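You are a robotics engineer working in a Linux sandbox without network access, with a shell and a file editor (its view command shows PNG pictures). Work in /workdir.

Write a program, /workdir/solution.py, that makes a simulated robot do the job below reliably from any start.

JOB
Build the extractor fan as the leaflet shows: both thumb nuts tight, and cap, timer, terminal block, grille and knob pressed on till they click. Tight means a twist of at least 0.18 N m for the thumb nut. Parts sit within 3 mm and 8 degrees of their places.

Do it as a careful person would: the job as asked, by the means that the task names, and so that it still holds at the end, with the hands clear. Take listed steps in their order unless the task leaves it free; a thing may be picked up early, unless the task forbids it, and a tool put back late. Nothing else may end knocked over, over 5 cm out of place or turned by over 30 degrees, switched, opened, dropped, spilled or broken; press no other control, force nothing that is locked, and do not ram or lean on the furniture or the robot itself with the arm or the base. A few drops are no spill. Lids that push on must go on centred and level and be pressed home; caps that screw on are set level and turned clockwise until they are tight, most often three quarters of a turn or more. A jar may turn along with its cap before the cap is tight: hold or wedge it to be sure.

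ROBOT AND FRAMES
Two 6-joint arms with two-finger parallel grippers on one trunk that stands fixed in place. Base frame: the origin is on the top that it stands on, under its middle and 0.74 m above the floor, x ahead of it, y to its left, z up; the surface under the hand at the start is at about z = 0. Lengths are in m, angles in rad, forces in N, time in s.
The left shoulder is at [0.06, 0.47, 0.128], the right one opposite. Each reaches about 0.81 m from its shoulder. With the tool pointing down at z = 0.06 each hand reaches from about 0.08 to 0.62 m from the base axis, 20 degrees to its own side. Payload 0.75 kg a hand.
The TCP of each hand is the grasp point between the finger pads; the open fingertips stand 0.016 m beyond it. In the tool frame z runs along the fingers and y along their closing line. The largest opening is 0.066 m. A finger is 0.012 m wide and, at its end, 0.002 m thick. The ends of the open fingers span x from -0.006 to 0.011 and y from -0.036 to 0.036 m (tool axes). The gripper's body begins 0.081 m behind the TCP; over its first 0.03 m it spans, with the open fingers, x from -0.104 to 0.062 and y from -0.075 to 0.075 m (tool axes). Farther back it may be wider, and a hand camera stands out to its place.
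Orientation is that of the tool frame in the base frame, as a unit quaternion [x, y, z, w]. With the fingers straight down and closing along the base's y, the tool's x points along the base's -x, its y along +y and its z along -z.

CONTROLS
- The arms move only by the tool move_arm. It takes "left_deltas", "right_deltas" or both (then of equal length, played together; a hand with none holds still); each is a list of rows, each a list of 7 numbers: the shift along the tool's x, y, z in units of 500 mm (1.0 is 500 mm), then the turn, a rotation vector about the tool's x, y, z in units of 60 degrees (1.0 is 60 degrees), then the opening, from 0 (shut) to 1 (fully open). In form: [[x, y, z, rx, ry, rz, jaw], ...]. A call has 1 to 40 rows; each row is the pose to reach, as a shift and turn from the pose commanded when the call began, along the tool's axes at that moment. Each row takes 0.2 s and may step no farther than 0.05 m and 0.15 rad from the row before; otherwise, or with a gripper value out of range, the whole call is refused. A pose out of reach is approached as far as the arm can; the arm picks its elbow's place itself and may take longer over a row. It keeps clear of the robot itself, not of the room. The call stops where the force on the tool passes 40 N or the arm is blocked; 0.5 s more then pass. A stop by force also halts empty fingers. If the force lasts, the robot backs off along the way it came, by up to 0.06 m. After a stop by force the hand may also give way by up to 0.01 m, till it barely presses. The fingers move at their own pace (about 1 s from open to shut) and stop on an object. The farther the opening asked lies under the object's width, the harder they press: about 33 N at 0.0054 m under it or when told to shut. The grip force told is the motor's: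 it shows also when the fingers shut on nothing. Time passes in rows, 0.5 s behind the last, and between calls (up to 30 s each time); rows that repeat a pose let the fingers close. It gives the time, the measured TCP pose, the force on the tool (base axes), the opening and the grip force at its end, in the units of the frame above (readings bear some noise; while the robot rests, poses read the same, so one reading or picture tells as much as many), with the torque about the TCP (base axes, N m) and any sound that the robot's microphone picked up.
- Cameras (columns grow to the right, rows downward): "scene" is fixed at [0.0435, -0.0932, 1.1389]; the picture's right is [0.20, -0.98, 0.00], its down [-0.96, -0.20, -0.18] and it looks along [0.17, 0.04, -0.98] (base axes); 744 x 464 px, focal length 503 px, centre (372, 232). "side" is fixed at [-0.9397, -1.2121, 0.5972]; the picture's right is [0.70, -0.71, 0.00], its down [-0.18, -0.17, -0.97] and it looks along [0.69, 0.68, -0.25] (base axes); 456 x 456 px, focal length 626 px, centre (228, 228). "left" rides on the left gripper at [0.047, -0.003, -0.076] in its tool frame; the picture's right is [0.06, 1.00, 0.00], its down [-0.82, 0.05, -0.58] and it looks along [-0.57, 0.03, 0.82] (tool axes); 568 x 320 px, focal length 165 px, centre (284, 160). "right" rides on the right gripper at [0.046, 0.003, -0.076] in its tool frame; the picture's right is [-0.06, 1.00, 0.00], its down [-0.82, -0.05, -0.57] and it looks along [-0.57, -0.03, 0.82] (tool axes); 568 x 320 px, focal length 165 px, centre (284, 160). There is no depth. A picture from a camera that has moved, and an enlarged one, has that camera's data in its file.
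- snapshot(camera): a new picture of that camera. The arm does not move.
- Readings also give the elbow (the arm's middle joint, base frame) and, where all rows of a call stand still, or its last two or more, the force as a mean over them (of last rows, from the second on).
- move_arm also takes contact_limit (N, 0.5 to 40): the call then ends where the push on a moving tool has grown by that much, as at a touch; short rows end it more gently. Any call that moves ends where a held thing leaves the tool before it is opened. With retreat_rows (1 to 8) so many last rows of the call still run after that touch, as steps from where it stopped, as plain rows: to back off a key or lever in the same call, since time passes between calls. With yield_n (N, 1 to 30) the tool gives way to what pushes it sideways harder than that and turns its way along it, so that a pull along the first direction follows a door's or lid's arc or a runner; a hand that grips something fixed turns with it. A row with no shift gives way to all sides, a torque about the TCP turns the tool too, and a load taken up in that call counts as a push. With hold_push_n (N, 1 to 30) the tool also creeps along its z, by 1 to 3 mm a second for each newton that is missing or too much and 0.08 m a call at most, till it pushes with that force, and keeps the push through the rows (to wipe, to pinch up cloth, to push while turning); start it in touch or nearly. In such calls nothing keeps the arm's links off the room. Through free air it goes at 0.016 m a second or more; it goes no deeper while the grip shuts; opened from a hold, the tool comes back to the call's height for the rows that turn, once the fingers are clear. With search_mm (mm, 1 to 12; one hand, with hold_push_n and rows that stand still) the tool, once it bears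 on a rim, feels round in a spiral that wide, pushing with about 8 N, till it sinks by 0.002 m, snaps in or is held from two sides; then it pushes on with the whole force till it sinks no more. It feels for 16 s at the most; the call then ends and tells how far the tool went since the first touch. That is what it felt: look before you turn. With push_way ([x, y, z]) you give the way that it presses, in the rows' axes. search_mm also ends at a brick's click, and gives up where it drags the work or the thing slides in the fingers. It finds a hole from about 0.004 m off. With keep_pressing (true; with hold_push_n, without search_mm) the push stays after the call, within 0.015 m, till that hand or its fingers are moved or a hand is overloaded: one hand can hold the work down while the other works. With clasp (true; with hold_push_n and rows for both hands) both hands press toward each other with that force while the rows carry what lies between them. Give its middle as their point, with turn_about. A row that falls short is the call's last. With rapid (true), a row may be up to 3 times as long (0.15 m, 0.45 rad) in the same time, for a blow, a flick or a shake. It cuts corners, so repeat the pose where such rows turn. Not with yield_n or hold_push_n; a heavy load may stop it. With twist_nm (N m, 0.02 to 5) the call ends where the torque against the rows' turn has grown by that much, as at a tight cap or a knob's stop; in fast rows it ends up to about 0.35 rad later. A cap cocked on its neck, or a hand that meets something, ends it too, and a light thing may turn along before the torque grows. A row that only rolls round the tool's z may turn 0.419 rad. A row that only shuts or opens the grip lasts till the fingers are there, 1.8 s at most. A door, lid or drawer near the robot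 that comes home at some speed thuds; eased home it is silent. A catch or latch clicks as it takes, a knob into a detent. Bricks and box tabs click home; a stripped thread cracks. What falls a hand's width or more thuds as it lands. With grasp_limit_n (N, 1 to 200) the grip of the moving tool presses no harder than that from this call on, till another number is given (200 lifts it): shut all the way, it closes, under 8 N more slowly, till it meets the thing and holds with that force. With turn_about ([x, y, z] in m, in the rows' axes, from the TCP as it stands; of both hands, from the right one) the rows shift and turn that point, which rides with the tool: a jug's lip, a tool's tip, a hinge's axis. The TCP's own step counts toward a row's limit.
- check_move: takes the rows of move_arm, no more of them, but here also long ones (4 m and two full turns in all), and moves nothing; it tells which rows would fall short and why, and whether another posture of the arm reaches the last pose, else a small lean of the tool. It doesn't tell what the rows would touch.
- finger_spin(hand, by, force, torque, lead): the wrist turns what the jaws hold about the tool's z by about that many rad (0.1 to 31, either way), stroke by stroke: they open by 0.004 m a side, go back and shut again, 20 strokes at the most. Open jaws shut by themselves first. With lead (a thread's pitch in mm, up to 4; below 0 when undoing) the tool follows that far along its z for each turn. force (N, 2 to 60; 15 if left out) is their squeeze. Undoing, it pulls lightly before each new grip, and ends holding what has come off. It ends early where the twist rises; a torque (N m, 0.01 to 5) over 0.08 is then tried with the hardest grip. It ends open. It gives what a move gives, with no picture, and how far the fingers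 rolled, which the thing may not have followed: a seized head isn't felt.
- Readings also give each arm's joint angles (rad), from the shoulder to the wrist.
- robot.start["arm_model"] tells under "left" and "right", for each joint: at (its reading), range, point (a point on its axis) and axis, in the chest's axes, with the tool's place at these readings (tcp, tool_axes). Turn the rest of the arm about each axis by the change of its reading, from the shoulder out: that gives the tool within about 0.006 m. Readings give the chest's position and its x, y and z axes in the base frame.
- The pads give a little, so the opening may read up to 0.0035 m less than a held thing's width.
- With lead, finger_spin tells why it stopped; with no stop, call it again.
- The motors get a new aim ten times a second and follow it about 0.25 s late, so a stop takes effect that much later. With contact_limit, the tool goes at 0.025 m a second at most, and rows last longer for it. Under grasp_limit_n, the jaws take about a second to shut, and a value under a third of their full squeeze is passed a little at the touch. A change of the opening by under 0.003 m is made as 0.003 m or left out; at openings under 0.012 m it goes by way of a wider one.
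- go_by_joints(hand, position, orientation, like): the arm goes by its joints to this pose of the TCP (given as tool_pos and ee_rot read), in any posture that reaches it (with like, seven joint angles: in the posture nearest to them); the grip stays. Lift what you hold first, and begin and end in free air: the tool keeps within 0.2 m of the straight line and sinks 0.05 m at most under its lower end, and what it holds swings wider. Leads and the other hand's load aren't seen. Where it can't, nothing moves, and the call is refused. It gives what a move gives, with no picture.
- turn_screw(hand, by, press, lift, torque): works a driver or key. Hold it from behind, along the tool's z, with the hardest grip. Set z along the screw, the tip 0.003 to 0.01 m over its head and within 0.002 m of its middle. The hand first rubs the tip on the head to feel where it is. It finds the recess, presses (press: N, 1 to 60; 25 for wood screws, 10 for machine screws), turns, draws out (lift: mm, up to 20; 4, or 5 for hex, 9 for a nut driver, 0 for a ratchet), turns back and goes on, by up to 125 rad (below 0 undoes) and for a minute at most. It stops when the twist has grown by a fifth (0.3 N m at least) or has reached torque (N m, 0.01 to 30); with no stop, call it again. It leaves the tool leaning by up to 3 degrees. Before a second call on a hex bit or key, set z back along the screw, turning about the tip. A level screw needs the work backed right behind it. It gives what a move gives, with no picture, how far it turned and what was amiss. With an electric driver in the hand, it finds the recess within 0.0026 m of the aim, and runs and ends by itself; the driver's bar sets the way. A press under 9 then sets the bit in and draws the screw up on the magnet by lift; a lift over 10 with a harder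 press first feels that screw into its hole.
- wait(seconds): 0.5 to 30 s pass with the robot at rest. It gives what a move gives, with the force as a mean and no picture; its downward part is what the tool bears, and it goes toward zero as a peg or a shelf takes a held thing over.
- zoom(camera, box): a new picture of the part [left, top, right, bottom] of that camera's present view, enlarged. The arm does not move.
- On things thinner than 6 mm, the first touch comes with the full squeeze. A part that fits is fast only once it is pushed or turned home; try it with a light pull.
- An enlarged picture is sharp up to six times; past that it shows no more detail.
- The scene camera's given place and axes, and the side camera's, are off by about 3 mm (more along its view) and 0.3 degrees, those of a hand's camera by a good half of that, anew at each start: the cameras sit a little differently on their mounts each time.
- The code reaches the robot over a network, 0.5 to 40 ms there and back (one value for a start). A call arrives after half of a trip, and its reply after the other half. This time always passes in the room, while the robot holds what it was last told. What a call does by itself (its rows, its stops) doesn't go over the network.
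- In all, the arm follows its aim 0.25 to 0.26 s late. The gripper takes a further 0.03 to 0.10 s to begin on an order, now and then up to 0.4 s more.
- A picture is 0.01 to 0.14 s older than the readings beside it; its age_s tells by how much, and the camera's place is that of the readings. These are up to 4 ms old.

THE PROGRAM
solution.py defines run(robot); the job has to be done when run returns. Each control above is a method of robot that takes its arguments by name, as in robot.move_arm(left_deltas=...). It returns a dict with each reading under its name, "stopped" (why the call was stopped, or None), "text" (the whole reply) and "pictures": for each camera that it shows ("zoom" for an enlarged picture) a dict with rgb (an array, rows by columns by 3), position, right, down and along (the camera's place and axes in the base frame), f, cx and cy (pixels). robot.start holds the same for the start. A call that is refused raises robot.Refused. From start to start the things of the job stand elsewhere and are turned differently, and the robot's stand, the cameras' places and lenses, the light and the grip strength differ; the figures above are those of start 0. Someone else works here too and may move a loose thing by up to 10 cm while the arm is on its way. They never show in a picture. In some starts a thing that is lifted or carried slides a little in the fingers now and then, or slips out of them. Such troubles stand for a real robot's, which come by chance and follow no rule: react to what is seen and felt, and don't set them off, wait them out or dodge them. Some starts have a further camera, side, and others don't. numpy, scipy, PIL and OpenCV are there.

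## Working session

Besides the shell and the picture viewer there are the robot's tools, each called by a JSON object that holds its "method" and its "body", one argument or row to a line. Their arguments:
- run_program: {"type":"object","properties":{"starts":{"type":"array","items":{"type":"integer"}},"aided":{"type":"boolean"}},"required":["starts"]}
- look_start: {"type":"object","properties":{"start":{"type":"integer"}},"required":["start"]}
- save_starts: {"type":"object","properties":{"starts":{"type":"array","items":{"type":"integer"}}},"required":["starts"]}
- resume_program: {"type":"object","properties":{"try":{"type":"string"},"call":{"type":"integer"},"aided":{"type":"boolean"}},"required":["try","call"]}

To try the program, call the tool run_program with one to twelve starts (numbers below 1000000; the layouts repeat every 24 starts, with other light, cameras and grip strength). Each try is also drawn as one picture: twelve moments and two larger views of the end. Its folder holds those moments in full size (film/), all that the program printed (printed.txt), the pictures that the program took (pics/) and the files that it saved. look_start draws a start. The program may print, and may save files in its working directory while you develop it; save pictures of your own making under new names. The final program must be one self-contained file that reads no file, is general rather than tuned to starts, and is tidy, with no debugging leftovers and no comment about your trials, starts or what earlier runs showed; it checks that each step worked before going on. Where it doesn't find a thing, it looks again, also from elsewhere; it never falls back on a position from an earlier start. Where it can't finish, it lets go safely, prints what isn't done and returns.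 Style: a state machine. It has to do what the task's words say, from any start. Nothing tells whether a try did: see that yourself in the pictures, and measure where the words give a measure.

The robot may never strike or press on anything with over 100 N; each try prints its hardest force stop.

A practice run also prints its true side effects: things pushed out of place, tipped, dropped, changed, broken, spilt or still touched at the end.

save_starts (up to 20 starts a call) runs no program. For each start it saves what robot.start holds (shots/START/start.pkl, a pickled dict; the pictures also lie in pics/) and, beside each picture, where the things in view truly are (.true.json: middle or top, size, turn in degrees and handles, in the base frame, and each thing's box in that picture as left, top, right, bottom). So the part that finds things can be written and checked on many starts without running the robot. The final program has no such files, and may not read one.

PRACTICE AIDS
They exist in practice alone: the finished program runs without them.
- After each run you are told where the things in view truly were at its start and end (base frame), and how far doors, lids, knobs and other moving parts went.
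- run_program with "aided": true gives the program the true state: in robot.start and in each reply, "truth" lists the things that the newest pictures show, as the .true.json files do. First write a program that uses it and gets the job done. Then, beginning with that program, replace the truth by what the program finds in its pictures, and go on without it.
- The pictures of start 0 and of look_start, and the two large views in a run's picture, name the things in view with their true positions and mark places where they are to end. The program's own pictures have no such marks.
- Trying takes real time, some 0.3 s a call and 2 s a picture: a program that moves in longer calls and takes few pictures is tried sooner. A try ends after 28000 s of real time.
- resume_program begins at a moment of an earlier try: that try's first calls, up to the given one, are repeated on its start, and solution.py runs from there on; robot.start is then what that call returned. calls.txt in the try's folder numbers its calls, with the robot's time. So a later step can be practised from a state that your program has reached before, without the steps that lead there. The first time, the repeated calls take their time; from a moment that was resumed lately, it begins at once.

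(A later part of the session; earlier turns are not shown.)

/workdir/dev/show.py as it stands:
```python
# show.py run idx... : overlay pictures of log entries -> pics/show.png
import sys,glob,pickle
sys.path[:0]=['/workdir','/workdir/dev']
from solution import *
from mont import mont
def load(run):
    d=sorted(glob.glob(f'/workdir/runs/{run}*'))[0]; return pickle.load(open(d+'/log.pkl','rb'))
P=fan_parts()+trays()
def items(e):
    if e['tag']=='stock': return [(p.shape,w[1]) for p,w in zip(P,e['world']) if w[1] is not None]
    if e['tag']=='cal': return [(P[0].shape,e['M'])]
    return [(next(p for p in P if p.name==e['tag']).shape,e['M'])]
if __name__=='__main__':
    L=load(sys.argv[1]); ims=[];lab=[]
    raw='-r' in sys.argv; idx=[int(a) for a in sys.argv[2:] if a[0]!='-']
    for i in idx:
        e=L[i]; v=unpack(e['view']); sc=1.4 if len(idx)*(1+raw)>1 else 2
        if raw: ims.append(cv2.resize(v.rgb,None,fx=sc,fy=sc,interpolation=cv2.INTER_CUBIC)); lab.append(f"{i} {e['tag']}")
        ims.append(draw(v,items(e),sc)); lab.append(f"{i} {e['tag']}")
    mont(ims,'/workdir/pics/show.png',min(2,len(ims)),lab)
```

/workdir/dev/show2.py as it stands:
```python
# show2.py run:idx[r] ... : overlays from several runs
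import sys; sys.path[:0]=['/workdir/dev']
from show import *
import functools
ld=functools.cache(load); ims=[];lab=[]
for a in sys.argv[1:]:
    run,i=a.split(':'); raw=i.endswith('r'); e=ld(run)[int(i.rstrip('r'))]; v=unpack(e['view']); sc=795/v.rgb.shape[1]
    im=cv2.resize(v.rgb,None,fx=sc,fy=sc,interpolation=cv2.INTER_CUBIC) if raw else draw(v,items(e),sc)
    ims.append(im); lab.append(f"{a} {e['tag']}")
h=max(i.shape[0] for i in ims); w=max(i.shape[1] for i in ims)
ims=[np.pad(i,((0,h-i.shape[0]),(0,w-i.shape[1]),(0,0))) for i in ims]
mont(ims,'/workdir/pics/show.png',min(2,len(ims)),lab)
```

View /workdir/pics/show.png

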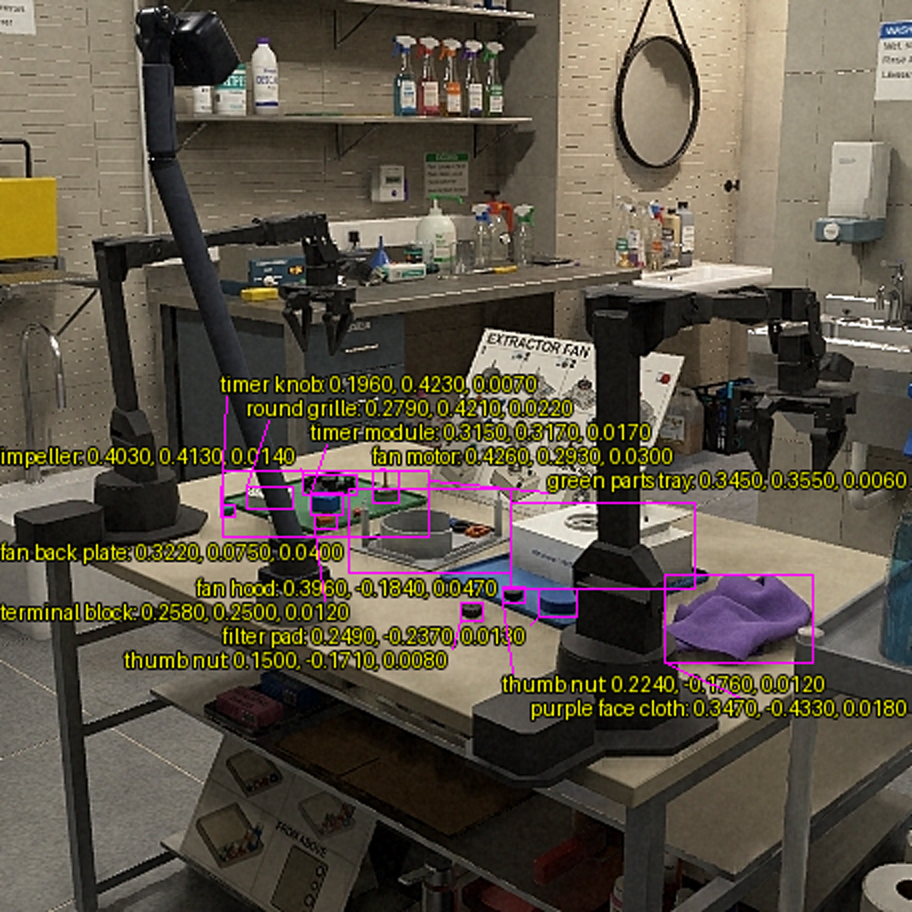

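```bash
cd /workdir && for d in runs/029* runs/031*; do echo "== $d: $(grep -c . $d/trace.txt) $(grep -c snap $d/trace.txt) snaps"; grep -v "^ \|^\[\|in place" $d/trace.txt | sort | uniq -c | cut -c1-150; grep "^    !" $d/trace.txt | grep -v "snap'\]" | cut -c1-150 | sed 's/! [0-9]*//' | sort | uniq -c; done
```

```text
== runs/029_start1: 334 3 snaps
      1 Not done: hood, thumb nut, thumb nut, filter pad, knob, grille
      1 hood: the back plate is not where it was
     16 hood: there is no way to take it
== runs/029_start10: 472 5 snaps
      1 hood: the back plate is not where it was
== runs/029_start12: 589 3 snaps
      1 Not done: knob, grille
      1 hood: the back plate is not where it was
     23 knob: a pose is out of reach
      1      ["left hand out of reach, approached as far as the arm can: row 3 (row 3: the arm would meet the robot's body; short by 0.018 m and 0.0 rad
     11      ["left hand out of reach, approached as far as the arm can: row 3 (row 3: the arm would meet the robot's body; short by 0.018 m and 0.0 rad)
      1      ["left hand out of reach, approached as far as the arm can: row 8 (row 8: the arm would meet the robot's body; short by 0.005 m and 0.0 rad)
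      1      ["left hand out of reach, approached as far as the arm can: row 8 (row 8: the arm would meet the robot's body; short by 0.006 m and 0.0 rad)
      2      ["left hand out of reach, approached as far as the arm can: row 8 (row 8: the arm would meet the robot's body; short by 0.007 m and 0.0 rad
      6      ["left hand out of reach, approached as far as the arm can: row 8 (row 8: the arm would meet the robot's body; short by 0.007 m and 0.0 rad)
      1      ["left hand out of reach, approached as far as the arm can: row 8 (row 8: the arm would meet the robot's body; short by 0.008 m and 0.0 rad)
== runs/029_start2: 521 5 snaps
      1 terminal block: it does not go in
== runs/029_start4: 448 3 snaps
      1 CRASH
      1 Traceback (most recent call last):
      1 TypeError: can't multiply sequence by non-int of type 'numpy.bool'
      1 filter pad: stopped in row 5 (left hand): the held thing left the tool; the commanded pose is now the measured one
      1      ['stopped in row 5 (left hand): the held thing left the tool; the commanded pose is now the measured one']
== runs/029_start6: 440 5 snaps
== runs/029_start7: 452 3 snaps
      1 CRASH
      1 Traceback (most recent call last):
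      1 TypeError: can't multiply sequence by non-int of type 'numpy.bool'
      1 filter pad: stopped in row 4 (right hand): the held thing left the tool; the commanded pose is now the measured one
      1 hood: stopped in row 5 (right hand): the held thing left the tool; the commanded pose is now the measured one
      1 hood: the back plate is not where it was
      1 thumb nut: the thumb nut is not where it was
      1      ['stopped in row 4 (right hand): the held thing left the tool; the commanded pose is now the measured one']
      1      ['stopped in row 5 (right hand): the held thing left the tool; the commanded pose is now the measured one']
== runs/029_start9: 573 5 snaps
== runs/031_start0: 459 5 snaps
== runs/031_start11: 469 5 snaps
      1 filter pad: it has slid in the fingers
      1 filter pad: the hood is not where it was
== runs/031_start13: 487 5 snaps
== runs/031_start14: 497 5 snaps
      2 filter pad: stopped in row 5 (right hand): the force on the tool passed its limit at 40 N (the readings are from after the stop); the commande
      1 filter pad: the hood is not where it was
      2      ['stopped in row 5 (right hand): the force on the tool passed its limit at 40 N (the readings are from after the stop); the commanded pose i
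== runs/031_start15: 458 5 snaps
      1 filter pad: stopped in row 5 (right hand): the force on the tool passed its limit at 40 N (the readings are from after the stop); the commande
      1 filter pad: the hood is not where it was
      1      ['stopped in row 5 (right hand): the force on the tool passed its limit at 40 N (the readings are from after the stop); the commanded pose i
== runs/031_start3: 473 3 snaps
      1 Not done: thumb nut, filter pad, knob, grille
     12 thumb nut: the hands cannot both reach the fan
== runs/031_start5: 432 5 snaps
== runs/031_start8: 500 5 snaps
      1 filter pad: stopped in row 5 (right hand): the force on the tool passed its limit at 40 N (the readings are from after the stop); the commande
      1 filter pad: the hood is not where it was
      1      ['stopped in row 5 (right hand): the force on the tool passed its limit at 40 N (the readings are from after the stop); the commanded pose i
```

```bash
cd /workdir && for d in runs/029* runs/031*; do echo "== $d"; grep -B1 "^    stock" $d/trace.txt | grep -v "^--" | paste - - | sed "s/('thumb nut', None),\? \?//g" | grep -v "\[\]$" | grep -v "survey back plate" | cut -c1-230; done | head -70
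```

```text
== runs/029_start1
[251] survey capacitor t=396	    stock 78 [('capacitor', [134.0, 298.0])]
[350] survey hood t=545	    stock 108 [('back plate', [295.0, 138.0]), ('motor', [317.0, 145.0]), ('impeller', [317.0, 145.0]), ('cap', [318.0, 145.0]), ('terminal block', [222.0, 153.0]), ('capacitor', [231.0, 122.0]), ('timer', 
== runs/029_start10
== runs/029_start12
[334] survey hood t=550	    stock 106 [('back plate', [286.0, 117.0]), ('motor', [309.0, 122.0]), ('impeller', [310.0, 122.0]), ('cap', [310.0, 122.0]), ('terminal block', [215.0, 138.0]), ('capacitor', [221.0, 108.0]), ('timer', 
== runs/029_start2
== runs/029_start4
== runs/029_start6
== runs/029_start7
[327] survey hood t=530	    stock 106 [('back plate', [293.0, 123.0]), ('motor', [316.0, 129.0]), ('impeller', [316.0, 129.0]), ('cap', [316.0, 129.0]), ('terminal block', [221.0, 139.0]), ('capacitor', [229.0, 108.0]), ('timer', 
[380] survey thumb nut t=631	    stock 121 [('thumb nut', [80.0, -124.0])]
== runs/029_start9
== runs/031_start0
== runs/031_start11
[232] survey capacitor t=391	    stock 76 [('capacitor', [105.0, 310.0])]
[772] survey filter pad t=1362	    stock 182 [('back plate', [283.0, 94.0]), ('motor', [306.0, 95.0]), ('impeller', [306.0, 95.0]), ('cap', [307.0, 94.0]), ('terminal block', [217.0, 128.0]), ('capacitor', [217.0, 96.0]), ('timer'
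[791] survey filter pad t=1401	    stock 188 [('filter pad', None)]
== runs/031_start13
== runs/031_start14
    regain [ 1.7 -9.8  9.5  3.3 -3.1  0.9]	    stock 197 [('back plate', [274.0, 60.0]), ('motor', [297.0, 54.0]), ('impeller', [296.0, 54.0]), ('cap', [296.0, 54.0]), ('terminal block', [220.0, 111.0]), ('capacitor', [211.0, 81.0
== runs/031_start15
[162] survey terminal block t=268	    stock 55 [('grille', [278.0, 326.0])]
    regain [ 2.  -0.8  4.6 -1.9 -1.3  0.1]	    stock 180 [('back plate', [277.0, 81.0]), ('motor', [301.0, 82.0]), ('impeller', [301.0, 82.0]), ('cap', [301.0, 82.0]), ('terminal block', [210.0, 112.0]), ('capacitor', [211.0, 81.0
== runs/031_start3
== runs/031_start5
== runs/031_start8
    regain [  3.1   0.9  20.1  -1.7 -13.6   4.4]	    stock 197 [('back plate', [274.0, 77.0]), ('motor', [298.0, 75.0]), ('impeller', [298.0, 75.0]), ('cap', [298.0, 75.0]), ('terminal block', [210.0, 115.0]), ('capacitor', [209.0
```

{"method": "run_program", "body": {
  "starts": [16,17,18,19,1,27,4,7,12,32],
  "aided": true
}}

```text
start 16: the program ran to its end; ended at 1591 s after 987 calls; force stops 0; side effects: none; picture: runs/032_start16/film.png
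truly, at the start (base frame, m): fan back plate middle [0.383, 0.075, 0.04], turned 170.0 degrees; fan motor middle [0.42, 0.28, 0.03], turned -90.0 degrees; impeller middle [0.403, 0.413, 0.014], turned -90.0 degrees; capacitor middle [0.181, 0.283, 0.019], turned 151.0 degrees; fan hood middle [0.4, -0.175, 0.047], turned -90.0 degrees; filter pad middle [0.258, -0.24, 0.013], turned -90.0 degrees; spinner cap middle [0.375, 0.337, 0.011], turned 167.0 degrees; timer module middle [0.331, 0.259, 0.017], turned -60.0 degrees; terminal block middle [0.243, 0.329, 0.012], turned -86.0 degrees; thumb nut middle [0.165, -0.148, 0.008], turned 122.0 degrees; thumb nut middle [0.156, -0.209, 0.008], turned -17.0 degrees; round grille middle [0.279, 0.421, 0.022], turned -90.0 degrees; timer knob middle [0.199, 0.382, 0.007], turned 129.0 degrees; purple face cloth middle [0.347, -0.433, 0.018], its own corners [[0.353, -0.424, 0.003], [0.462, -0.379, 0.003], [0.301, -0.505, 0.003], [0.203, -0.389, 0.004]], 34% lying open; bathroom cleaner spray middle [0.437, -0.722, 0.25], turned -8.0 degrees; sanitiser spray middle [0.308, -0.731, 0.25], turned -5.0 degrees
truly, at the end (base frame, m): fan back plate middle [0.272, 0.103, 0.04], turned 180.0 degrees; fan motor middle [0.295, 0.103, 0.031], turned -145.0 degrees; impeller middle [0.295, 0.103, 0.039], turned -151.0 degrees; capacitor middle [0.206, 0.106, 0.024], turned 150.0 degrees; fan hood middle [0.272, 0.103, 0.047], turned 180.0 degrees; filter pad middle [0.296, 0.102, 0.075], turned -18.0 degrees; spinner cap middle [0.295, 0.103, 0.055], turned 135.0 degrees; timer module middle [0.206, 0.061, 0.021], turned 180.0 degrees; terminal block middle [0.206, 0.137, 0.019], turned -180.0 degrees; thumb nut middle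 [0.19, 0.166, 0.074], turned 26.0 degrees; thumb nut middle [0.353, 0.041, 0.074], turned -174.0 degrees; round grille middle [0.296, 0.102, 0.085], turned -123.0 degrees; timer knob middle [0.22, 0.067, 0.089], turned 92.0 degrees; purple face cloth middle [0.347, -0.433, 0.018], its own corners [[0.353, -0.424, 0.003], [0.462, -0.379, 0.003], [0.301, -0.505, 0.003], [0.203, -0.389, 0.004]], 34% lying open; green parts tray middle [0.345, 0.355, 0.006], turned -90.0 degrees; bathroom cleaner spray middle [0.437, -0.722, 0.25], turned -8.0 degrees
 left: []

start 17: the program ran to its end; ended at 1621 s after 978 calls; force stops 0; side effects: none; picture: runs/032_start17/film.png
truly, at the start (base frame, m): fan back plate middle [0.34, 0.087, 0.04], turned -95.0 degrees; fan motor middle [0.42, 0.28, 0.03], turned -90.0 degrees; impeller middle [0.403, 0.413, 0.014], turned -90.0 degrees; capacitor middle [0.259, 0.258, 0.023], turned -60.0 degrees; fan hood middle [0.41, -0.166, 0.047], turned -86.0 degrees; filter pad middle [0.273, -0.241, 0.013], turned -86.0 degrees; spinner cap middle [0.394, 0.336, 0.011], turned 175.0 degrees; timer module middle [0.324, 0.263, 0.017], turned -79.0 degrees; terminal block middle [0.195, 0.336, 0.008], turned -97.0 degrees; thumb nut middle [0.277, -0.124, 0.012], turned -163.0 degrees; thumb nut middle [0.176, -0.126, 0.008], turned -84.0 degrees; round grille middle [0.286, 0.412, 0.022], turned 88.0 degrees; timer knob middle [0.315, 0.335, 0.011], turned -90.0 degrees; purple face cloth middle [0.347, -0.433, 0.018], its own corners [[0.353, -0.424, 0.003], [0.462, -0.379, 0.003], [0.301, -0.505, 0.003], [0.203, -0.389, 0.004]], 34% lying open; bathroom cleaner spray middle [0.437, -0.722, 0.25], turned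 -8.0 degrees; green parts tray middle [0.345, 0.355, 0.006], turned -90.0 degrees
truly, at the end (base frame, m): fan back plate middle [0.279, 0.099, 0.04], turned 177.0 degrees; fan motor middle [0.303, 0.098, 0.031], turned -115.0 degrees; impeller middle [0.303, 0.098, 0.039], turned -142.0 degrees; capacitor middle [0.213, 0.105, 0.024], turned -86.0 degrees; fan hood middle [0.279, 0.099, 0.047], turned 177.0 degrees; filter pad middle [0.303, 0.098, 0.075], turned -34.0 degrees; spinner cap middle [0.303, 0.098, 0.055], turned 146.0 degrees; timer module middle [0.211, 0.059, 0.022], turned 177.0 degrees; terminal block middle [0.215, 0.135, 0.019], turned 177.0 degrees; thumb nut middle [0.358, 0.033, 0.074], turned 153.0 degrees; thumb nut middle [0.2, 0.165, 0.074], turned -176.0 degrees; round grille middle [0.303, 0.098, 0.085], turned 37.0 degrees; timer knob middle [0.225, 0.066, 0.089], turned -124.0 degrees; purple face cloth middle [0.347, -0.433, 0.018], its own corners [[0.353, -0.424, 0.003], [0.462, -0.379, 0.003], [0.301, -0.505, 0.003], [0.203, -0.389, 0.004]], 34% lying open; green parts tray middle [0.345, 0.355, 0.006], turned -90.0 degrees; bathroom cleaner spray middle [0.437, -0.722, 0.25], turned -8.0 degrees
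 left: []

start 18: the program ran to its end; ended at 1608 s after 918 calls; force stops 0; side effects: none; picture: runs/032_start18/film.png
truly, at the start (base frame, m): fan back plate middle [0.288, 0.105, 0.04], turned -90.0 degrees; fan motor middle [0.42, 0.28, 0.03], turned -90.0 degrees; impeller middle [0.388, 0.417, 0.014], turned -84.0 degrees; capacitor middle [0.249, 0.325, 0.023], turned 75.0 degrees; fan hood middle [0.392, -0.178, 0.047], turned -89.0 degrees; filter pad middle [0.251, -0.245, 0.013], turned -89.0 degrees; spinner cap middle [0.365, 0.33, 0.011], turned -90.0 degrees; timer module middle [0.329, 0.279, 0.017], turned -62.0 degrees; terminal block middle [0.198, 0.291, 0.008], turned -82.0 degrees; thumb nut middle [0.275, -0.094, 0.012], turned 125.0 degrees; thumb nut middle [0.154, -0.174, 0.008], turned -4.0 degrees; round grille middle [0.279, 0.421, 0.022], turned -90.0 degrees; timer knob middle [0.329, 0.335, 0.011], turned -170.0 degrees; purple face cloth middle [0.347, -0.433, 0.018], its own corners [[0.353, -0.424, 0.003], [0.462, -0.379, 0.003], [0.301, -0.505, 0.003], [0.203, -0.389, 0.004]], 34% lying open; bathroom cleaner spray middle [0.437, -0.722, 0.25], turned -8.0 degrees; sanitiser spray middle [0.308, -0.731, 0.25], turned -5.0 degrees
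truly, at the end (base frame, m): fan back plate middle [0.275, 0.102, 0.04], turned 179.0 degrees; fan motor middle [0.299, 0.102, 0.031], turned 162.0 degrees; impeller middle [0.299, 0.102, 0.039], turned -126.0 degrees; capacitor middle [0.208, 0.104, 0.024], turned 48.0 degrees; fan hood middle [0.274, 0.101, 0.047], turned 179.0 degrees; filter pad middle [0.251, -0.245, 0.013], turned -89.0 degrees; spinner cap middle [0.299, 0.102, 0.055], turned -126.0 degrees; timer module middle [0.208, 0.059, 0.021], turned -1.0 degrees; terminal block middle [0.209, 0.135, 0.019], turned 179.0 degrees; thumb nut middle [0.356, 0.039, 0.08], turned 157.0 degrees; thumb nut middle [0.193, 0.165, 0.074], turned -134.0 degrees; round grille middle [0.279, 0.421, 0.022], turned -90.0 degrees; timer knob middle [0.329, 0.335, 0.011], turned -170.0 degrees; purple face cloth middle [0.347, -0.433, 0.018], its own corners [[0.353, -0.424, 0.003], [0.462, -0.379, 0.003], [0.301, -0.505, 0.003], [0.203, -0.389, 0.004]], 34% lying open; green parts tray middle [0.345, 0.355, 0.006], turned -90.0 degrees; bathroom cleaner spray middle [0.437, -0.722, 0.25], turned -8.0 degrees
motor: it sits badly in the fingers
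thumb nut: a pose is out of reach
thumb nut: a pose is out of reach
thumb nut: a pose is out of reach
thumb nut: a pose is out of reach
thumb nut: a pose is out of reach
thumb nut: a pose is out of reach
thumb nut: a pose is out of reach
thumb nut: a pose is out of reach
thumb nut: a pose is out of reach
thumb nut: a pose is out of reach
thumb nut: a pose is out of reach
thumb nut: a pose is out of reach
Not done: thumb nut, filter pad, knob, grille
 left: ['thumb nut', 'filter pad', 'knob', 'grille']

start 19: the program ran to its end; ended at 1601 s after 963 calls; force stops 0; side effects: none; picture: runs/032_start19/film.png
truly, at the start (base frame, m): fan back plate middle [0.359, 0.073, 0.04], turned -9.0 degrees; fan motor middle [0.42, 0.28, 0.03], turned -90.0 degrees; impeller middle [0.403, 0.413, 0.014], turned -90.0 degrees; capacitor middle [0.258, 0.325, 0.023], turned 132.0 degrees; fan hood middle [0.4, -0.175, 0.047], turned -90.0 degrees; filter pad middle [0.258, -0.24, 0.013], turned -90.0 degrees; spinner cap middle [0.454, 0.329, 0.011], turned -133.0 degrees; timer module middle [0.354, 0.262, 0.017], turned -47.0 degrees; terminal block middle [0.179, 0.32, 0.008], turned 3.0 degrees; thumb nut middle [0.171, -0.071, 0.008], turned -25.0 degrees; thumb nut middle [0.186, -0.147, 0.008], turned 126.0 degrees; round grille middle [0.279, 0.421, 0.022], turned -90.0 degrees; timer knob middle [0.326, 0.345, 0.011], turned 13.0 degrees; purple face cloth middle [0.347, -0.433, 0.018], its own corners [[0.353, -0.424, 0.003], [0.462, -0.379, 0.003], [0.301, -0.505, 0.003], [0.203, -0.389, 0.004]], 34% lying open; bathroom cleaner spray middle [0.437, -0.722, 0.25], turned -8.0 degrees; sanitiser spray middle [0.308, -0.731, 0.25],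 turned -5.0 degrees
truly, at the end (base frame, m): fan back plate middle [0.285, 0.1, 0.04], turned 179.0 degrees; fan motor middle [0.309, 0.1, 0.031], turned -114.0 degrees; impeller middle [0.309, 0.1, 0.039], turned -177.0 degrees; capacitor middle [0.219, 0.104, 0.024], turned 95.0 degrees; fan hood middle [0.285, 0.1, 0.047], turned 178.0 degrees; filter pad middle [0.308, 0.099, 0.075], turned -48.0 degrees; spinner cap middle [0.309, 0.1, 0.055], turned 161.0 degrees; timer module middle [0.218, 0.059, 0.021], turned 179.0 degrees; terminal block middle [0.22, 0.135, 0.019], turned 179.0 degrees; thumb nut middle [0.205, 0.164, 0.074], turned -113.0 degrees; thumb nut middle [0.366, 0.036, 0.074], turned 102.0 degrees; round grille middle [0.309, 0.099, 0.085], turned -141.0 degrees; timer knob middle [0.232, 0.066, 0.089], turned -18.0 degrees; purple face cloth middle [0.347, -0.433, 0.018], its own corners [[0.353, -0.424, 0.003], [0.462, -0.379, 0.003], [0.301, -0.505, 0.003], [0.203, -0.389, 0.004]], 34% lying open; green parts tray middle [0.345, 0.355, 0.006], turned -90.0 degrees; bathroom cleaner spray middle [0.437, -0.722, 0.25], turned -8.0 degrees
impeller: the impeller is not where it was
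 left: []

start 1: the program ran to its end; ended at 767 s after 448 calls; force stops 0; side effects: none; picture: runs/032_start1/film.png
truly, at the start (base frame, m): fan back plate middle [0.397, 0.138, 0.04], turned -167.0 degrees; fan motor middle [0.437, 0.349, 0.03], turned -90.0 degrees; impeller middle [0.419, 0.482, 0.014], turned -90.0 degrees; capacitor middle [0.186, 0.36, 0.019], turned -42.0 degrees; fan hood middle [0.407, -0.124, 0.047], turned -90.0 degrees; filter pad middle [0.264, -0.189, 0.013], turned -90.0 degrees; spinner cap middle [0.44, 0.4, 0.011], turned -9.0 degrees; timer module middle [0.357, 0.338, 0.02], turned -90.0 degrees; terminal block middle [0.202, 0.306, 0.008], turned -116.0 degrees; thumb nut middle [0.173, -0.148, 0.008], turned 17.0 degrees; thumb nut middle [0.232, -0.126, 0.012], turned 148.0 degrees; round grille middle [0.279, 0.498, 0.022], turned -42.0 degrees; timer knob middle [0.33, 0.416, 0.011], turned -14.0 degrees; bathroom cleaner spray middle [0.437, -0.672, 0.25], turned -8.0 degrees; purple face cloth middle [0.347, -0.383, 0.018], its own corners [[0.353, -0.374, 0.003], [0.462, -0.329, 0.003], [0.301, -0.455, 0.003], [0.203, -0.339, 0.004]], 34% lying open; sanitiser spray middle [0.308, -0.681, 0.25], turned -5.0 degrees
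truly, at the end (base frame, m): fan back plate middle [0.277, 0.11, 0.04], turned -180.0 degrees; fan motor middle [0.301, 0.111, 0.031], turned -128.0 degrees; impeller middle [0.3, 0.111, 0.039], turned -146.0 degrees; capacitor middle [0.214, 0.105, 0.026], turned -1.0 degrees; fan hood middle [0.407, -0.124, 0.047], turned -90.0 degrees; filter pad middle [0.264, -0.189, 0.013], turned -90.0 degrees; spinner cap middle [0.301, 0.111, 0.055], turned -49.0 degrees; timer module middle [0.357, 0.338, 0.02], turned -90.0 degrees; terminal block middle [0.211, 0.143, 0.019], turned -180.0 degrees; thumb nut middle [0.173, -0.148, 0.008], turned 17.0 degrees; thumb nut middle [0.232, -0.126, 0.012], turned 148.0 degrees; round grille middle [0.279, 0.498, 0.022], turned -42.0 degrees; timer knob middle [0.33, 0.416, 0.011], turned -14.0 degrees; purple face cloth middle [0.347, -0.383, 0.018], its own corners [[0.353, -0.374, 0.003], [0.462, -0.329, 0.003], [0.301, -0.455, 0.003], [0.203, -0.339, 0.004]], 34% lying open; bathroom cleaner spray middle [0.437, -0.672, 0.25], turned -8.0 degrees; green parts tray middle [0.362, 0.423, 0.006], turned -90.0 degrees
 it was
capacitor: the capacitor is not where it was
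capacitor: the capacitor is not where it was
capacitor: the capacitor is not where it was
capacitor: the capacitor is not where it was
capacitor: the capacitor is not where it was
capacitor: the capacitor is not where it was
capacitor: the capacitor is not where it was
capacitor: the capacitor is not where it was
capacitor: the capacitor is not where it was
capacitor: the capacitor is not where it was
capacitor: the capacitor is not where it was
capacitor: it is not where it was seen
capacitor: it is not where it was seen
capacitor: there is no way to take it
Not done: capacitor, timer, hood, thumb nut, thumb nut, filter pad, knob, grille
 left: ['capacitor', 'timer', 'hood', 'thumb nut', 'thumb nut', 'filter pad', 'knob', 'grille']

start 27: the program ran to its end; ended at 1556 s after 936 calls; force stops 0; side effects: none; picture: runs/032_start27/film.png
truly, at the start (base frame, m): fan back plate middle [0.264, 0.093, 0.04], turned -156.0 degrees; fan motor middle [0.414, 0.3, 0.03], turned -94.0 degrees; impeller middle [0.406, 0.434, 0.014], turned -94.0 degrees; capacitor middle [0.168, 0.351, 0.019], turned 52.0 degrees; fan hood middle [0.409, -0.171, 0.047], turned -90.0 degrees; filter pad middle [0.267, -0.236, 0.013], turned -90.0 degrees; spinner cap middle [0.363, 0.354, 0.011], turned -94.0 degrees; timer module middle [0.305, 0.303, 0.017], turned -68.0 degrees; terminal block middle [0.169, 0.284, 0.008], turned -37.0 degrees; thumb nut middle [0.179, -0.072, 0.008], turned -89.0 degrees; thumb nut middle [0.189, -0.149, 0.008], turned -49.0 degrees; round grille middle [0.283, 0.45, 0.022], turned -94.0 degrees; timer knob middle [0.313, 0.362, 0.011], turned -94.0 degrees; purple face cloth middle [0.347, -0.433, 0.018], its own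 corners [[0.353, -0.424, 0.003], [0.462, -0.379, 0.003], [0.301, -0.505, 0.003], [0.203, -0.389, 0.004]], 34% lying open; bathroom cleaner spray middle [0.437, -0.722, 0.25], turned -8.0 degrees; sanitiser spray middle [0.308, -0.731, 0.25], turned -5.0 degrees
truly, at the end (base frame, m): fan back plate middle [0.271, 0.096, 0.04], turned 179.0 degrees; fan motor middle [0.295, 0.096, 0.031], turned -117.0 degrees; impeller middle [0.295, 0.096, 0.039], turned -157.0 degrees; capacitor middle [0.205, 0.1, 0.024], turned 6.0 degrees; fan hood middle [0.271, 0.096, 0.047], turned 179.0 degrees; filter pad middle [0.295, 0.095, 0.075], turned -55.0 degrees; timer module middle [0.205, 0.054, 0.021], turned 179.0 degrees; terminal block middle [0.206, 0.13, 0.019], turned 179.0 degrees; thumb nut middle [0.19, 0.16, 0.074], turned 147.0 degrees; thumb nut middle [0.352, 0.033, 0.074], turned -78.0 degrees; round grille middle [0.295, 0.096, 0.085], turned -154.0 degrees; timer knob middle [0.218, 0.061, 0.089], turned -140.0 degrees; purple face cloth middle [0.347, -0.433, 0.018], its own corners [[0.353, -0.424, 0.003], [0.462, -0.379, 0.003], [0.301, -0.505, 0.003], [0.203, -0.389, 0.004]], 34% lying open; green parts tray middle [0.345, 0.38, 0.006], turned -94.0 degrees; bathroom cleaner spray middle [0.437, -0.722, 0.25], turned -8.0 degrees; sanitiser spray middle [0.308, -0.731, 0.25], turned -5.0 degrees
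truly, parts that move: brown carton back bottom flap turns from 90 (shut) to 0 (open) degrees: 0 at the start, 0 to 0 on the way, 0 at the end
 left: []

start 4: the program ran to its end; ended at 1516 s after 912 calls; force stops 0; side effects: none; picture: runs/032_start4/film.png
truly, at the start (base frame, m): fan back plate middle [0.396, 0.079, 0.04], turned 171.0 degrees; fan motor middle [0.421, 0.3, 0.03], turned -89.0 degrees; impeller middle [0.401, 0.433, 0.014], turned -89.0 degrees; capacitor middle [0.176, 0.289, 0.019], turned 118.0 degrees; fan hood middle [0.4, -0.175, 0.047], turned -90.0 degrees; filter pad middle [0.258, -0.24, 0.013], turned -90.0 degrees; spinner cap middle [0.415, 0.359, 0.011], turned -12.0 degrees; timer module middle [0.355, 0.293, 0.017], turned -70.0 degrees; terminal block middle [0.276, 0.278, 0.012], turned -166.0 degrees; thumb nut middle [0.166, -0.197, 0.008], turned -135.0 degrees; thumb nut middle [0.152, -0.09, 0.008], turned 147.0 degrees; round grille middle [0.292, 0.426, 0.022], turned 12.0 degrees; timer knob middle [0.315, 0.353, 0.011], turned -89.0 degrees; purple face cloth middle [0.347, -0.433, 0.018], its own corners [[0.353, -0.424, 0.003], [0.462, -0.379, 0.003], [0.301, -0.505, 0.003], [0.203, -0.389, 0.004]], 34% lying open; bathroom cleaner spray middle [0.437, -0.722, 0.25], turned -8.0 degrees; sanitiser spray middle [0.308, -0.731, 0.25], turned -5.0 degrees
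truly, at the end (base frame, m): fan back plate middle [0.283, 0.103, 0.04], turned 180.0 degrees; fan motor middle [0.307, 0.104, 0.031], turned -111.0 degrees; impeller middle [0.307, 0.103, 0.039], turned -148.0 degrees; capacitor middle [0.217, 0.105, 0.024], turned 118.0 degrees; fan hood middle [0.283, 0.103, 0.047], turned -180.0 degrees; filter pad middle [0.308, 0.103, 0.075], turned -48.0 degrees; spinner cap middle [0.307, 0.104, 0.055], turned -56.0 degrees; timer module middle [0.217, 0.06, 0.021], turned -179.0 degrees; terminal block middle [0.217, 0.136, 0.019], turned 180.0 degrees; thumb nut middle [0.365, 0.041, 0.074], turned 66.0 degrees; thumb nut middle [0.201, 0.165, 0.074], turned 44.0 degrees; round grille middle [0.307, 0.103, 0.085], turned -30.0 degrees; timer knob middle [0.232, 0.067, 0.089], turned -132.0 degrees; purple face cloth middle [0.347, -0.433, 0.018], its own corners [[0.353, -0.424, 0.003], [0.462, -0.379, 0.003], [0.301, -0.505, 0.003], [0.203, -0.389, 0.004]], 34% lying open; green parts tray middle [0.344, 0.374, 0.006], turned -89.0 degrees; bathroom cleaner spray middle [0.437, -0.722, 0.25], turned -8.0 degrees
 left: []

start 7: the program ran to its end; ended at 1676 s after 1020 calls; force stops 0; side effects: none; picture: runs/032_start7/film.png
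truly, at the start (base frame, m): fan back plate middle [0.316, 0.084, 0.04], turned 19.0 degrees; fan motor middle [0.42, 0.288, 0.03], turned -96.0 degrees; impeller middle [0.418, 0.423, 0.014], turned -96.0 degrees; capacitor middle [0.177, 0.279, 0.019], turned -172.0 degrees; fan hood middle [0.4, -0.175, 0.047], turned -90.0 degrees; filter pad middle [0.258, -0.248, 0.013], turned -27.0 degrees; spinner cap middle [0.371, 0.344, 0.011], turned -96.0 degrees; timer module middle [0.336, 0.301, 0.017], turned -26.0 degrees; terminal block middle [0.268, 0.278, 0.012], turned 11.0 degrees; thumb nut middle [0.156, -0.122, 0.008], turned 166.0 degrees; thumb nut middle [0.169, -0.068, 0.008], turned 145.0 degrees; round grille middle [0.296, 0.445, 0.022], turned -96.0 degrees; timer knob middle [0.304, 0.369, 0.011], turned 168.0 degrees; purple face cloth middle [0.347, -0.433, 0.018], its own corners [[0.353, -0.424, 0.003], [0.462, -0.379, 0.003], [0.301, -0.505, 0.003], [0.203, -0.389, 0.004]], 34% lying open; bathroom cleaner spray middle [0.437, -0.722, 0.25], turned -8.0 degrees; green parts tray middle [0.354, 0.371, 0.006], turned -96.0 degrees
truly, at the end (base frame, m): fan back plate middle [0.273, 0.095, 0.04], turned 179.0 degrees; fan motor middle [0.297, 0.095, 0.031], turned -143.0 degrees; impeller middle [0.297, 0.095, 0.039], turned -147.0 degrees; capacitor middle [0.207, 0.099, 0.024], turned -175.0 degrees; fan hood middle [0.273, 0.095, 0.047], turned 179.0 degrees; filter pad middle [0.297, 0.094, 0.075], turned 39.0 degrees; timer module middle [0.207, 0.053, 0.021], turned 179.0 degrees; terminal block middle [0.208, 0.129, 0.019], turned 179.0 degrees; thumb nut middle [0.192, 0.159, 0.074], turned 90.0 degrees; thumb nut middle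 [0.355, 0.032, 0.074], turned -72.0 degrees; round grille middle [0.297, 0.095, 0.085], turned -160.0 degrees; timer knob middle [0.22, 0.06, 0.089], turned 121.0 degrees; purple face cloth middle [0.347, -0.433, 0.018], its own corners [[0.353, -0.424, 0.003], [0.462, -0.379, 0.003], [0.301, -0.505, 0.003], [0.203, -0.389, 0.004]], 34% lying open; green parts tray middle [0.354, 0.371, 0.006], turned -96.0 degrees; bathroom cleaner spray middle [0.437, -0.722, 0.25], turned -8.0 degrees; sanitiser spray middle [0.308, -0.731, 0.25], turned -5.0 degrees
truly, parts that move: brown carton back bottom flap turns from 90 (shut) to 0 (open) degrees: 0 at the start, 0 to 0 on the way, 0 at the end
motor: stopped in row 5 (left hand): the held thing left the tool; the commanded pose is now the measured one
thumb nut: it does not go in
 left: []

start 12: the program ran to its end; ended at 1785 s after 983 calls; force stops 0; side effects: none; picture: runs/032_start12/film.png
truly, at the start (base frame, m): fan back plate middle [0.402, 0.086, 0.04], turned -88.0 degrees; fan motor middle [0.416, 0.322, 0.03], turned 89.0 degrees; impeller middle [0.403, 0.428, 0.014], turned -89.0 degrees; capacitor middle [0.282, 0.351, 0.023], turned -87.0 degrees; fan hood middle [0.4, -0.175, 0.047], turned -90.0 degrees; filter pad middle [0.258, -0.24, 0.013], turned -90.0 degrees; spinner cap middle [0.365, 0.33, 0.011], turned -90.0 degrees; timer module middle [0.318, 0.259, 0.017], turned -64.0 degrees; terminal block middle [0.196, 0.357, 0.008], turned 77.0 degrees; thumb nut middle [0.167, -0.093, 0.008], turned -117.0 degrees; thumb nut middle [0.162, -0.206, 0.008], turned 20.0 degrees; round grille middle [0.279, 0.421, 0.022], turned -90.0 degrees; timer knob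 middle [0.188, 0.491, 0.007], turned 106.0 degrees; purple face cloth middle [0.347, -0.433, 0.018], its own corners [[0.353, -0.424, 0.003], [0.462, -0.379, 0.003], [0.301, -0.505, 0.003], [0.203, -0.389, 0.004]], 34% lying open; bathroom cleaner spray middle [0.437, -0.722, 0.25], turned -8.0 degrees; sanitiser spray middle [0.308, -0.731, 0.25], turned -5.0 degrees
truly, at the end (base frame, m): fan back plate middle [0.282, 0.097, 0.04], turned -180.0 degrees; fan motor middle [0.306, 0.097, 0.031], turned 57.0 degrees; impeller middle [0.306, 0.097, 0.039], turned -134.0 degrees; capacitor middle [0.216, 0.099, 0.024], turned -133.0 degrees; fan hood middle [0.282, 0.096, 0.047], turned -180.0 degrees; filter pad middle [0.305, 0.097, 0.075], turned -32.0 degrees; spinner cap middle [0.306, 0.097, 0.055], turned -120.0 degrees; timer module middle [0.217, 0.053, 0.021], turned 0.0 degrees; terminal block middle [0.216, 0.129, 0.019], turned -180.0 degrees; thumb nut middle [0.2, 0.158, 0.074], turned 138.0 degrees; thumb nut middle [0.365, 0.035, 0.074], turned -68.0 degrees; round grille middle [0.279, 0.421, 0.022], turned -90.0 degrees; timer knob middle [0.188, 0.491, 0.007], turned 106.0 degrees; purple face cloth middle [0.347, -0.433, 0.018], its own corners [[0.353, -0.424, 0.003], [0.462, -0.379, 0.003], [0.301, -0.505, 0.003], [0.203, -0.389, 0.004]], 34% lying open; green parts tray middle [0.345, 0.355, 0.006], turned -90.0 degrees; bathroom cleaner spray middle [0.437, -0.722, 0.25], turned -8.0 degrees
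knob: a pose is out of reach
knob: a pose is out of reach
knob: a pose is out of reach
knob: a pose is out of reach
knob: a pose is out of reach
knob: a pose is out of reach
knob: a pose is out of reach
knob: a pose is out of reach
knob: a pose is out of reach
knob: a pose is out of reach
knob: a pose is out of reach
knob: a pose is out of reach
knob: a pose is out of reach
knob: a pose is out of reach
knob: a pose is out of reach
knob: a pose is out of reach
knob: a pose is out of reach
knob: a pose is out of reach
knob: a pose is out of reach
knob: a pose is out of reach
knob: a pose is out of reach
knob: a pose is out of reach
knob: a pose is out of reach
Not done: knob, grille
 left: ['knob', 'grille']

start 32: the program ran to its end; ended at 1522 s after 911 calls; force stops 0; side effects: none; picture: runs/032_start32/film.png
truly, at the start (base frame, m): fan back plate middle [0.384, 0.124, 0.04], turned 0.0 degrees; fan motor middle [0.425, 0.335, 0.03], turned -89.0 degrees; impeller middle [0.406, 0.467, 0.014], turned -89.0 degrees; capacitor middle [0.18, 0.315, 0.019], turned -164.0 degrees; fan hood middle [0.409, -0.132, 0.047], turned -90.0 degrees; filter pad middle [0.267, -0.197, 0.013], turned -90.0 degrees; spinner cap middle [0.369, 0.384, 0.011], turned -89.0 degrees; timer module middle [0.345, 0.323, 0.02], turned -89.0 degrees; terminal block middle [0.244, 0.378, 0.012], turned 24.0 degrees; thumb nut middle [0.184, -0.084, 0.008], turned -37.0 degrees; thumb nut middle [0.253, -0.061, 0.012], turned -141.0 degrees; round grille middle [0.282, 0.473, 0.022], turned -89.0 degrees; timer knob middle [0.319, 0.388, 0.011], turned -89.0 degrees; bathroom cleaner spray middle [0.437, -0.672, 0.25], turned -8.0 degrees; purple face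 cloth middle [0.347, -0.383, 0.018], its own corners [[0.353, -0.374, 0.003], [0.462, -0.329, 0.003], [0.301, -0.455, 0.003], [0.203, -0.339, 0.004]], 34% lying open; sanitiser spray middle [0.308, -0.681, 0.25], turned -5.0 degrees
truly, at the end (base frame, m): fan back plate middle [0.274, 0.109, 0.04], turned -180.0 degrees; fan motor middle [0.298, 0.11, 0.031], turned -127.0 degrees; impeller middle [0.297, 0.11, 0.039], turned -148.0 degrees; capacitor middle [0.208, 0.111, 0.024], turned 171.0 degrees; fan hood middle [0.273, 0.109, 0.047], turned -180.0 degrees; filter pad middle [0.297, 0.109, 0.075], turned -51.0 degrees; spinner cap middle [0.298, 0.11, 0.055], turned -134.0 degrees; timer module middle [0.208, 0.066, 0.021], turned -180.0 degrees; terminal block middle [0.208, 0.142, 0.019], turned -180.0 degrees; thumb nut middle [0.191, 0.17, 0.074], turned -135.0 degrees; thumb nut middle [0.356, 0.048, 0.074], turned 161.0 degrees; round grille middle [0.297, 0.109, 0.085], turned -148.0 degrees; timer knob middle [0.222, 0.072, 0.089], turned -148.0 degrees; purple face cloth middle [0.347, -0.383, 0.018], its own corners [[0.353, -0.374, 0.003], [0.462, -0.329, 0.003], [0.301, -0.455, 0.003], [0.203, -0.339, 0.004]], 34% lying open; bathroom cleaner spray middle [0.437, -0.672, 0.25], turned -8.0 degrees; sanitiser spray middle [0.308, -0.681, 0.25], turned -5.0 degrees
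back plate: stopped in row 5 (left hand): the held thing left the tool; the commanded pose is now the measured one
 left: []
```

```bash
cd /workdir; grep -n "^    !" runs/032_start18/trace.txt | grep -v snap | cut -c1-330 | head -3; awk '/steady thumb nut/{n++} n>=2' runs/032_start18/trace.txt | cut -c1-200 | head -12; echo; awk '/survey knob/{n++} n>=1' runs/032_start12/trace.txt | cut -c1-300 | head -24;  echo; awk '/survey capacitor/{n++} n>=1' runs/032_start1/trace.txt | cut -c1-200 | head -70
```

```text
351:    ! 663 ["right hand out of reach, approached as far as the arm can: row 2 (row 2: the arm would meet the robot's body; short by 0.003 m and 0.0 rad)"]
363:    ! 684 ["right hand out of reach, approached as far as the arm can: row 4 (row 4: the arm would meet the robot's body; short by 0.003 m and 0.0 rad)"]
376:    ! 706 ["right hand out of reach, approached as far as the arm can: row 2 (row 2: the arm would meet the robot's body; short by 0.003 m and 0.0 rad)"]
[656] steady thumb nut t=1073
    ! 663 ["right hand out of reach, approached as far as the arm can: row 2 (row 2: the arm would meet the robot's body; short by 0.003 m and 0.0 rad)"]
thumb nut: a pose is out of reach
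[663] recover thumb nut t=1093
[665] survey thumb nut t=1095
    regain [ 2.5 17.7 15.9  3.8 -6.3  3.2]
    stock 164 [('thumb nut', None)]
[672] inspect thumb nut t=1111
    rec 165 thumb nut 1 [('0.88', 'c1.00', [0.0, -0.0, 1.0])] [0.3 0.1 0.2]
[675] check thumb nut t=1117
    see 166 hood 0.88 [ 0.3  0.   0.2  0.  -0.  -0. ]
    see 167 thumb nut 0.77 [ 0.1 -0.2 -0.5 -0.9 -0.9  0.7]

[820] survey knob t=1438
    stock 188 [('thumb nut', None), ('thumb nut', None)]
[822] inspect knob t=1443
    ! 824 ["left hand out of reach, approached as far as the arm can: row 2 (row 2: the arm would meet the robot's body; short by 0.018 m and 0.0 rad)"]
knob: a pose is out of reach
[824] recover knob t=1449
[824] survey knob t=1449
    regain [-0.9  8.6  7.8 -2.3 -4.3 -2.5]
    stock 189 [('thumb nut', None), ('thumb nut', None)]
[829] inspect knob t=1457
    ! 831 ["left hand out of reach, approached as far as the arm can: row 3 (row 3: the arm would meet the robot's body; short by 0.018 m and 0.0 rad)"]
knob: a pose is out of reach
[831] recover knob t=1464
[831] survey knob t=1464
    regain [-0.8  8.   6.2 -4.3 -4.1 -4.4]
    stock 190 [('thumb nut', None), ('thumb nut', None)]
[836] inspect knob t=1472
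    ! 838 ["left hand out of reach, approached as far as the arm can: row 3 (row 3: the arm would meet the robot's body; short by 0.018 m and 0.0 rad)"]
knob: a pose is out of reach
[838] recover knob t=1479
[838] survey knob t=1479
    regain [-1.2  5.3  8.2 -5.1 -5.1 -0.1]
    stock 191 [('thumb nut', None), ('thumb nut', None)]
[843] inspect knob t=1487

[257] survey capacitor t=416
    stock 80 []
[260] inspect capacitor t=422
    rec 81 capacitor 1 [('0.93', 'c0.82', [0.0, -0.0, 1.0])] [-1.8 -2.2  0.4]
[262] plan capacitor t=425
[262] pick capacitor t=425
    see 82 capacitor 0.85 [ 0.1 -0.1 -0.4 -0.  -0.1  0. ]
    settle 1.4 2.1 1.0 [1.  0.1 0.  0.  0.2 0.2]
    grip 0.0205 31.1
    load 83 capacitor 0.93 (0.94) [ -0.9   0.8  -1.6  -0.1 -12.7  -0.3]
[271] mount capacitor t=436
    load 84 capacitor 0.88 (0.88) [-0.5  0.1  1.2  0.  -0.1  0. ]
    see 85 back plate 0.73 [-0.3 -0.6  0.7 -0.   0.  -0.1]
    see 86 back plate 0.73 [ 0.2  0.6 -0.2  0.   0.   0. ]
    load 87 capacitor 0.86 (0.89) [ 0.7 -0.2 -0.7  0.  -0.1 -0. ]
    settle 1.5 0.2 [-0.2  0.  -0.1 -0.2 -0.3 -0. ]
    push 5.9 2 [ 0.3 -1.4 -3.7 -0.3 -0.3 -0.1] [ 0.5 -1.7  8.8] [2.1, -1.0, 9.1]
    see 88 back plate 0.72 [-0.1 -0.1 -0.1  0.   0.  -0. ]
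    load 89 capacitor 0.87 (0.88) [-0.1  0.1 -0.7 -0.  -0.1 -0. ]
    settle 1.0 1.4 0.6 [-0.1  0.6 -1.6 -0.   0.1 -0. ]
    push 4.4 2 [-0.6 -0.5 -1.1 -0.1 -0.1 -0.2] [-0.7  0.  10. ] [2.2, -1.3, 8.3]
    see 90 back plate 0.76 [ 0.  -0.1 -0.1  0.   0.  -0. ]
    load 91 capacitor 0.87 (0.93) [-0.8 -0.3  1.6  0.  -0.1  0. ]
    settle 0.6 1.9 0.9 0.6 [ 0.4  0.5 -1.4  0.3 -0.  -0.2]
    push 4.6 2 [ 0.3 -0.7 -2.9 -0.6 -0.3  0. ] [ 1.  -0.4  8.3] [0.8, -2.1, 4.5]
    see 92 back plate 0.77 [-0.1  0.1 -0.2  0.   0.   0.1]
    load 93 capacitor 0.90 (0.89) [ 0.7  0.  -0.5  0.1 -0.   0. ]
    settle 2.8 1.0 1.5 1.6 0.4 [ 0.3 -0.3  1.6 -0.3 -0.1 -0.2]
    push 7.6 2 [-0.8 -0.6 -5.8 -0.1 -0.2 -0.1] [ 0.3 -1.2  8.5] [2.5, -5.7, 10.9]
    see 94 back plate 0.75 [ 0.2 -0.1  0.1  0.   0.  -0. ]
    load 95 capacitor 0.87 (0.85) [-0.1  0.2 -0.7 -0.  -0.1  0. ]
    settle 0.6 1.0 0.6 [-0.4  0.5 -1.3  0.1  0.2 -0.3]
    push 4.7 2 [-0.1 -0.2 -1.8 -0.1  0.1  0. ] [-1.2  0.2  9.6] [2.5, -2.2, 8.3]
    see 96 back plate 0.74 [-0.2  0.2  0.2  0.   0.  -0. ]
    load 97 capacitor 0.90 (0.90) [ 0.1  0.1 -0.4 -0.1 -0.2 -0. ]
    settle 1.5 0.7 0.6 [-0.4 -0.4  0.  -0.1  0.1  0.1]
    push 6.0 2 [ 0.6 -0.6 -3.6 -0.1 -0.2  0.2] [ 0.3 -0.5  9.1] [3.0, -5.6, 13.2]
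    see 98 back plate 0.75 [ 0.2 -0.2  0.   0.   0.  -0. ]
    load 99 capacitor 0.89 (0.90) [-0.8 -0.2  1.3  0.  -0.1  0. ]
    settle 0.3 1.0 0.6 [-0.5  0.4 -2.1 -0.   0.  -0.5]
    push 3.9 2 [ 0.7 -0.8 -2.7 -0.1 -0.2  0. ] [ 0.4 -1.1  7.9] [2.4, -4.5, 9.4]
    push 7.9 2 [ 1.8 -3.1 -1.9 -1.2 -0.5  0. ] [ 2.5 -4.9  5.8] [3.4, -4.3, 17.3]
[334] check capacitor t=502
    see 100 back plate 0.76 [-0.4  0.  -0.2  0.   0.  -0.1]
    see 101 capacitor 0.34 0.39 [0. 0. 0. 0. 0. 0.]
capacitor: the capacitor is not where it was
[336] recover capacitor t=502
[336] survey capacitor t=502
    stock 102 []
[339] inspect capacitor t=508
    rec 103 capacitor 1 [('0.46', 'c0.99', [-0.0, -0.0, 1.0])] [-1.7  3.6 -3.2]
[341] check capacitor t=514
    see 104 back plate 0.81 [ 0.4  0.2  0.1 -0.  -0.1  0.1]
    see 105 capacitor 0.37 0.38 [0. 0. 0. 0. 0. 0.]
capacitor: the capacitor is not where it was
[343] recover capacitor t=514
[343] survey capacitor t=514
    stock 106 []
[345] inspect capacitor t=519
    rec 107 capacitor 1 [('0.59', 'c0.93', [0.0, -0.0, 1.0])] [ 0.7  3.9 -4.6]
[348] plan capacitor t=526
[348] pick capacitor t=526
    see 108 capacitor 0.33 0.34 [0. 0. 0. 0. 0. 0.]
capacitor: the capacitor is not where it was
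[350] recover capacitor t=529
[350] survey capacitor t=529
    stock 109 []
[353] inspect capacitor t=535
    rec 110 capacitor 1 [('0.57', 'c1.00', [0.0, -0.0, 1.0])] [-2.8 -0.6 -1.9]
[356] plan capacitor t=541
```

```bash
cd /workdir && python dev/show2.py 032_start1:82 032_start1:83 032_start1:87 032_start1:99 032_start1:101 032_start1:107
```

```text
(no output)
```

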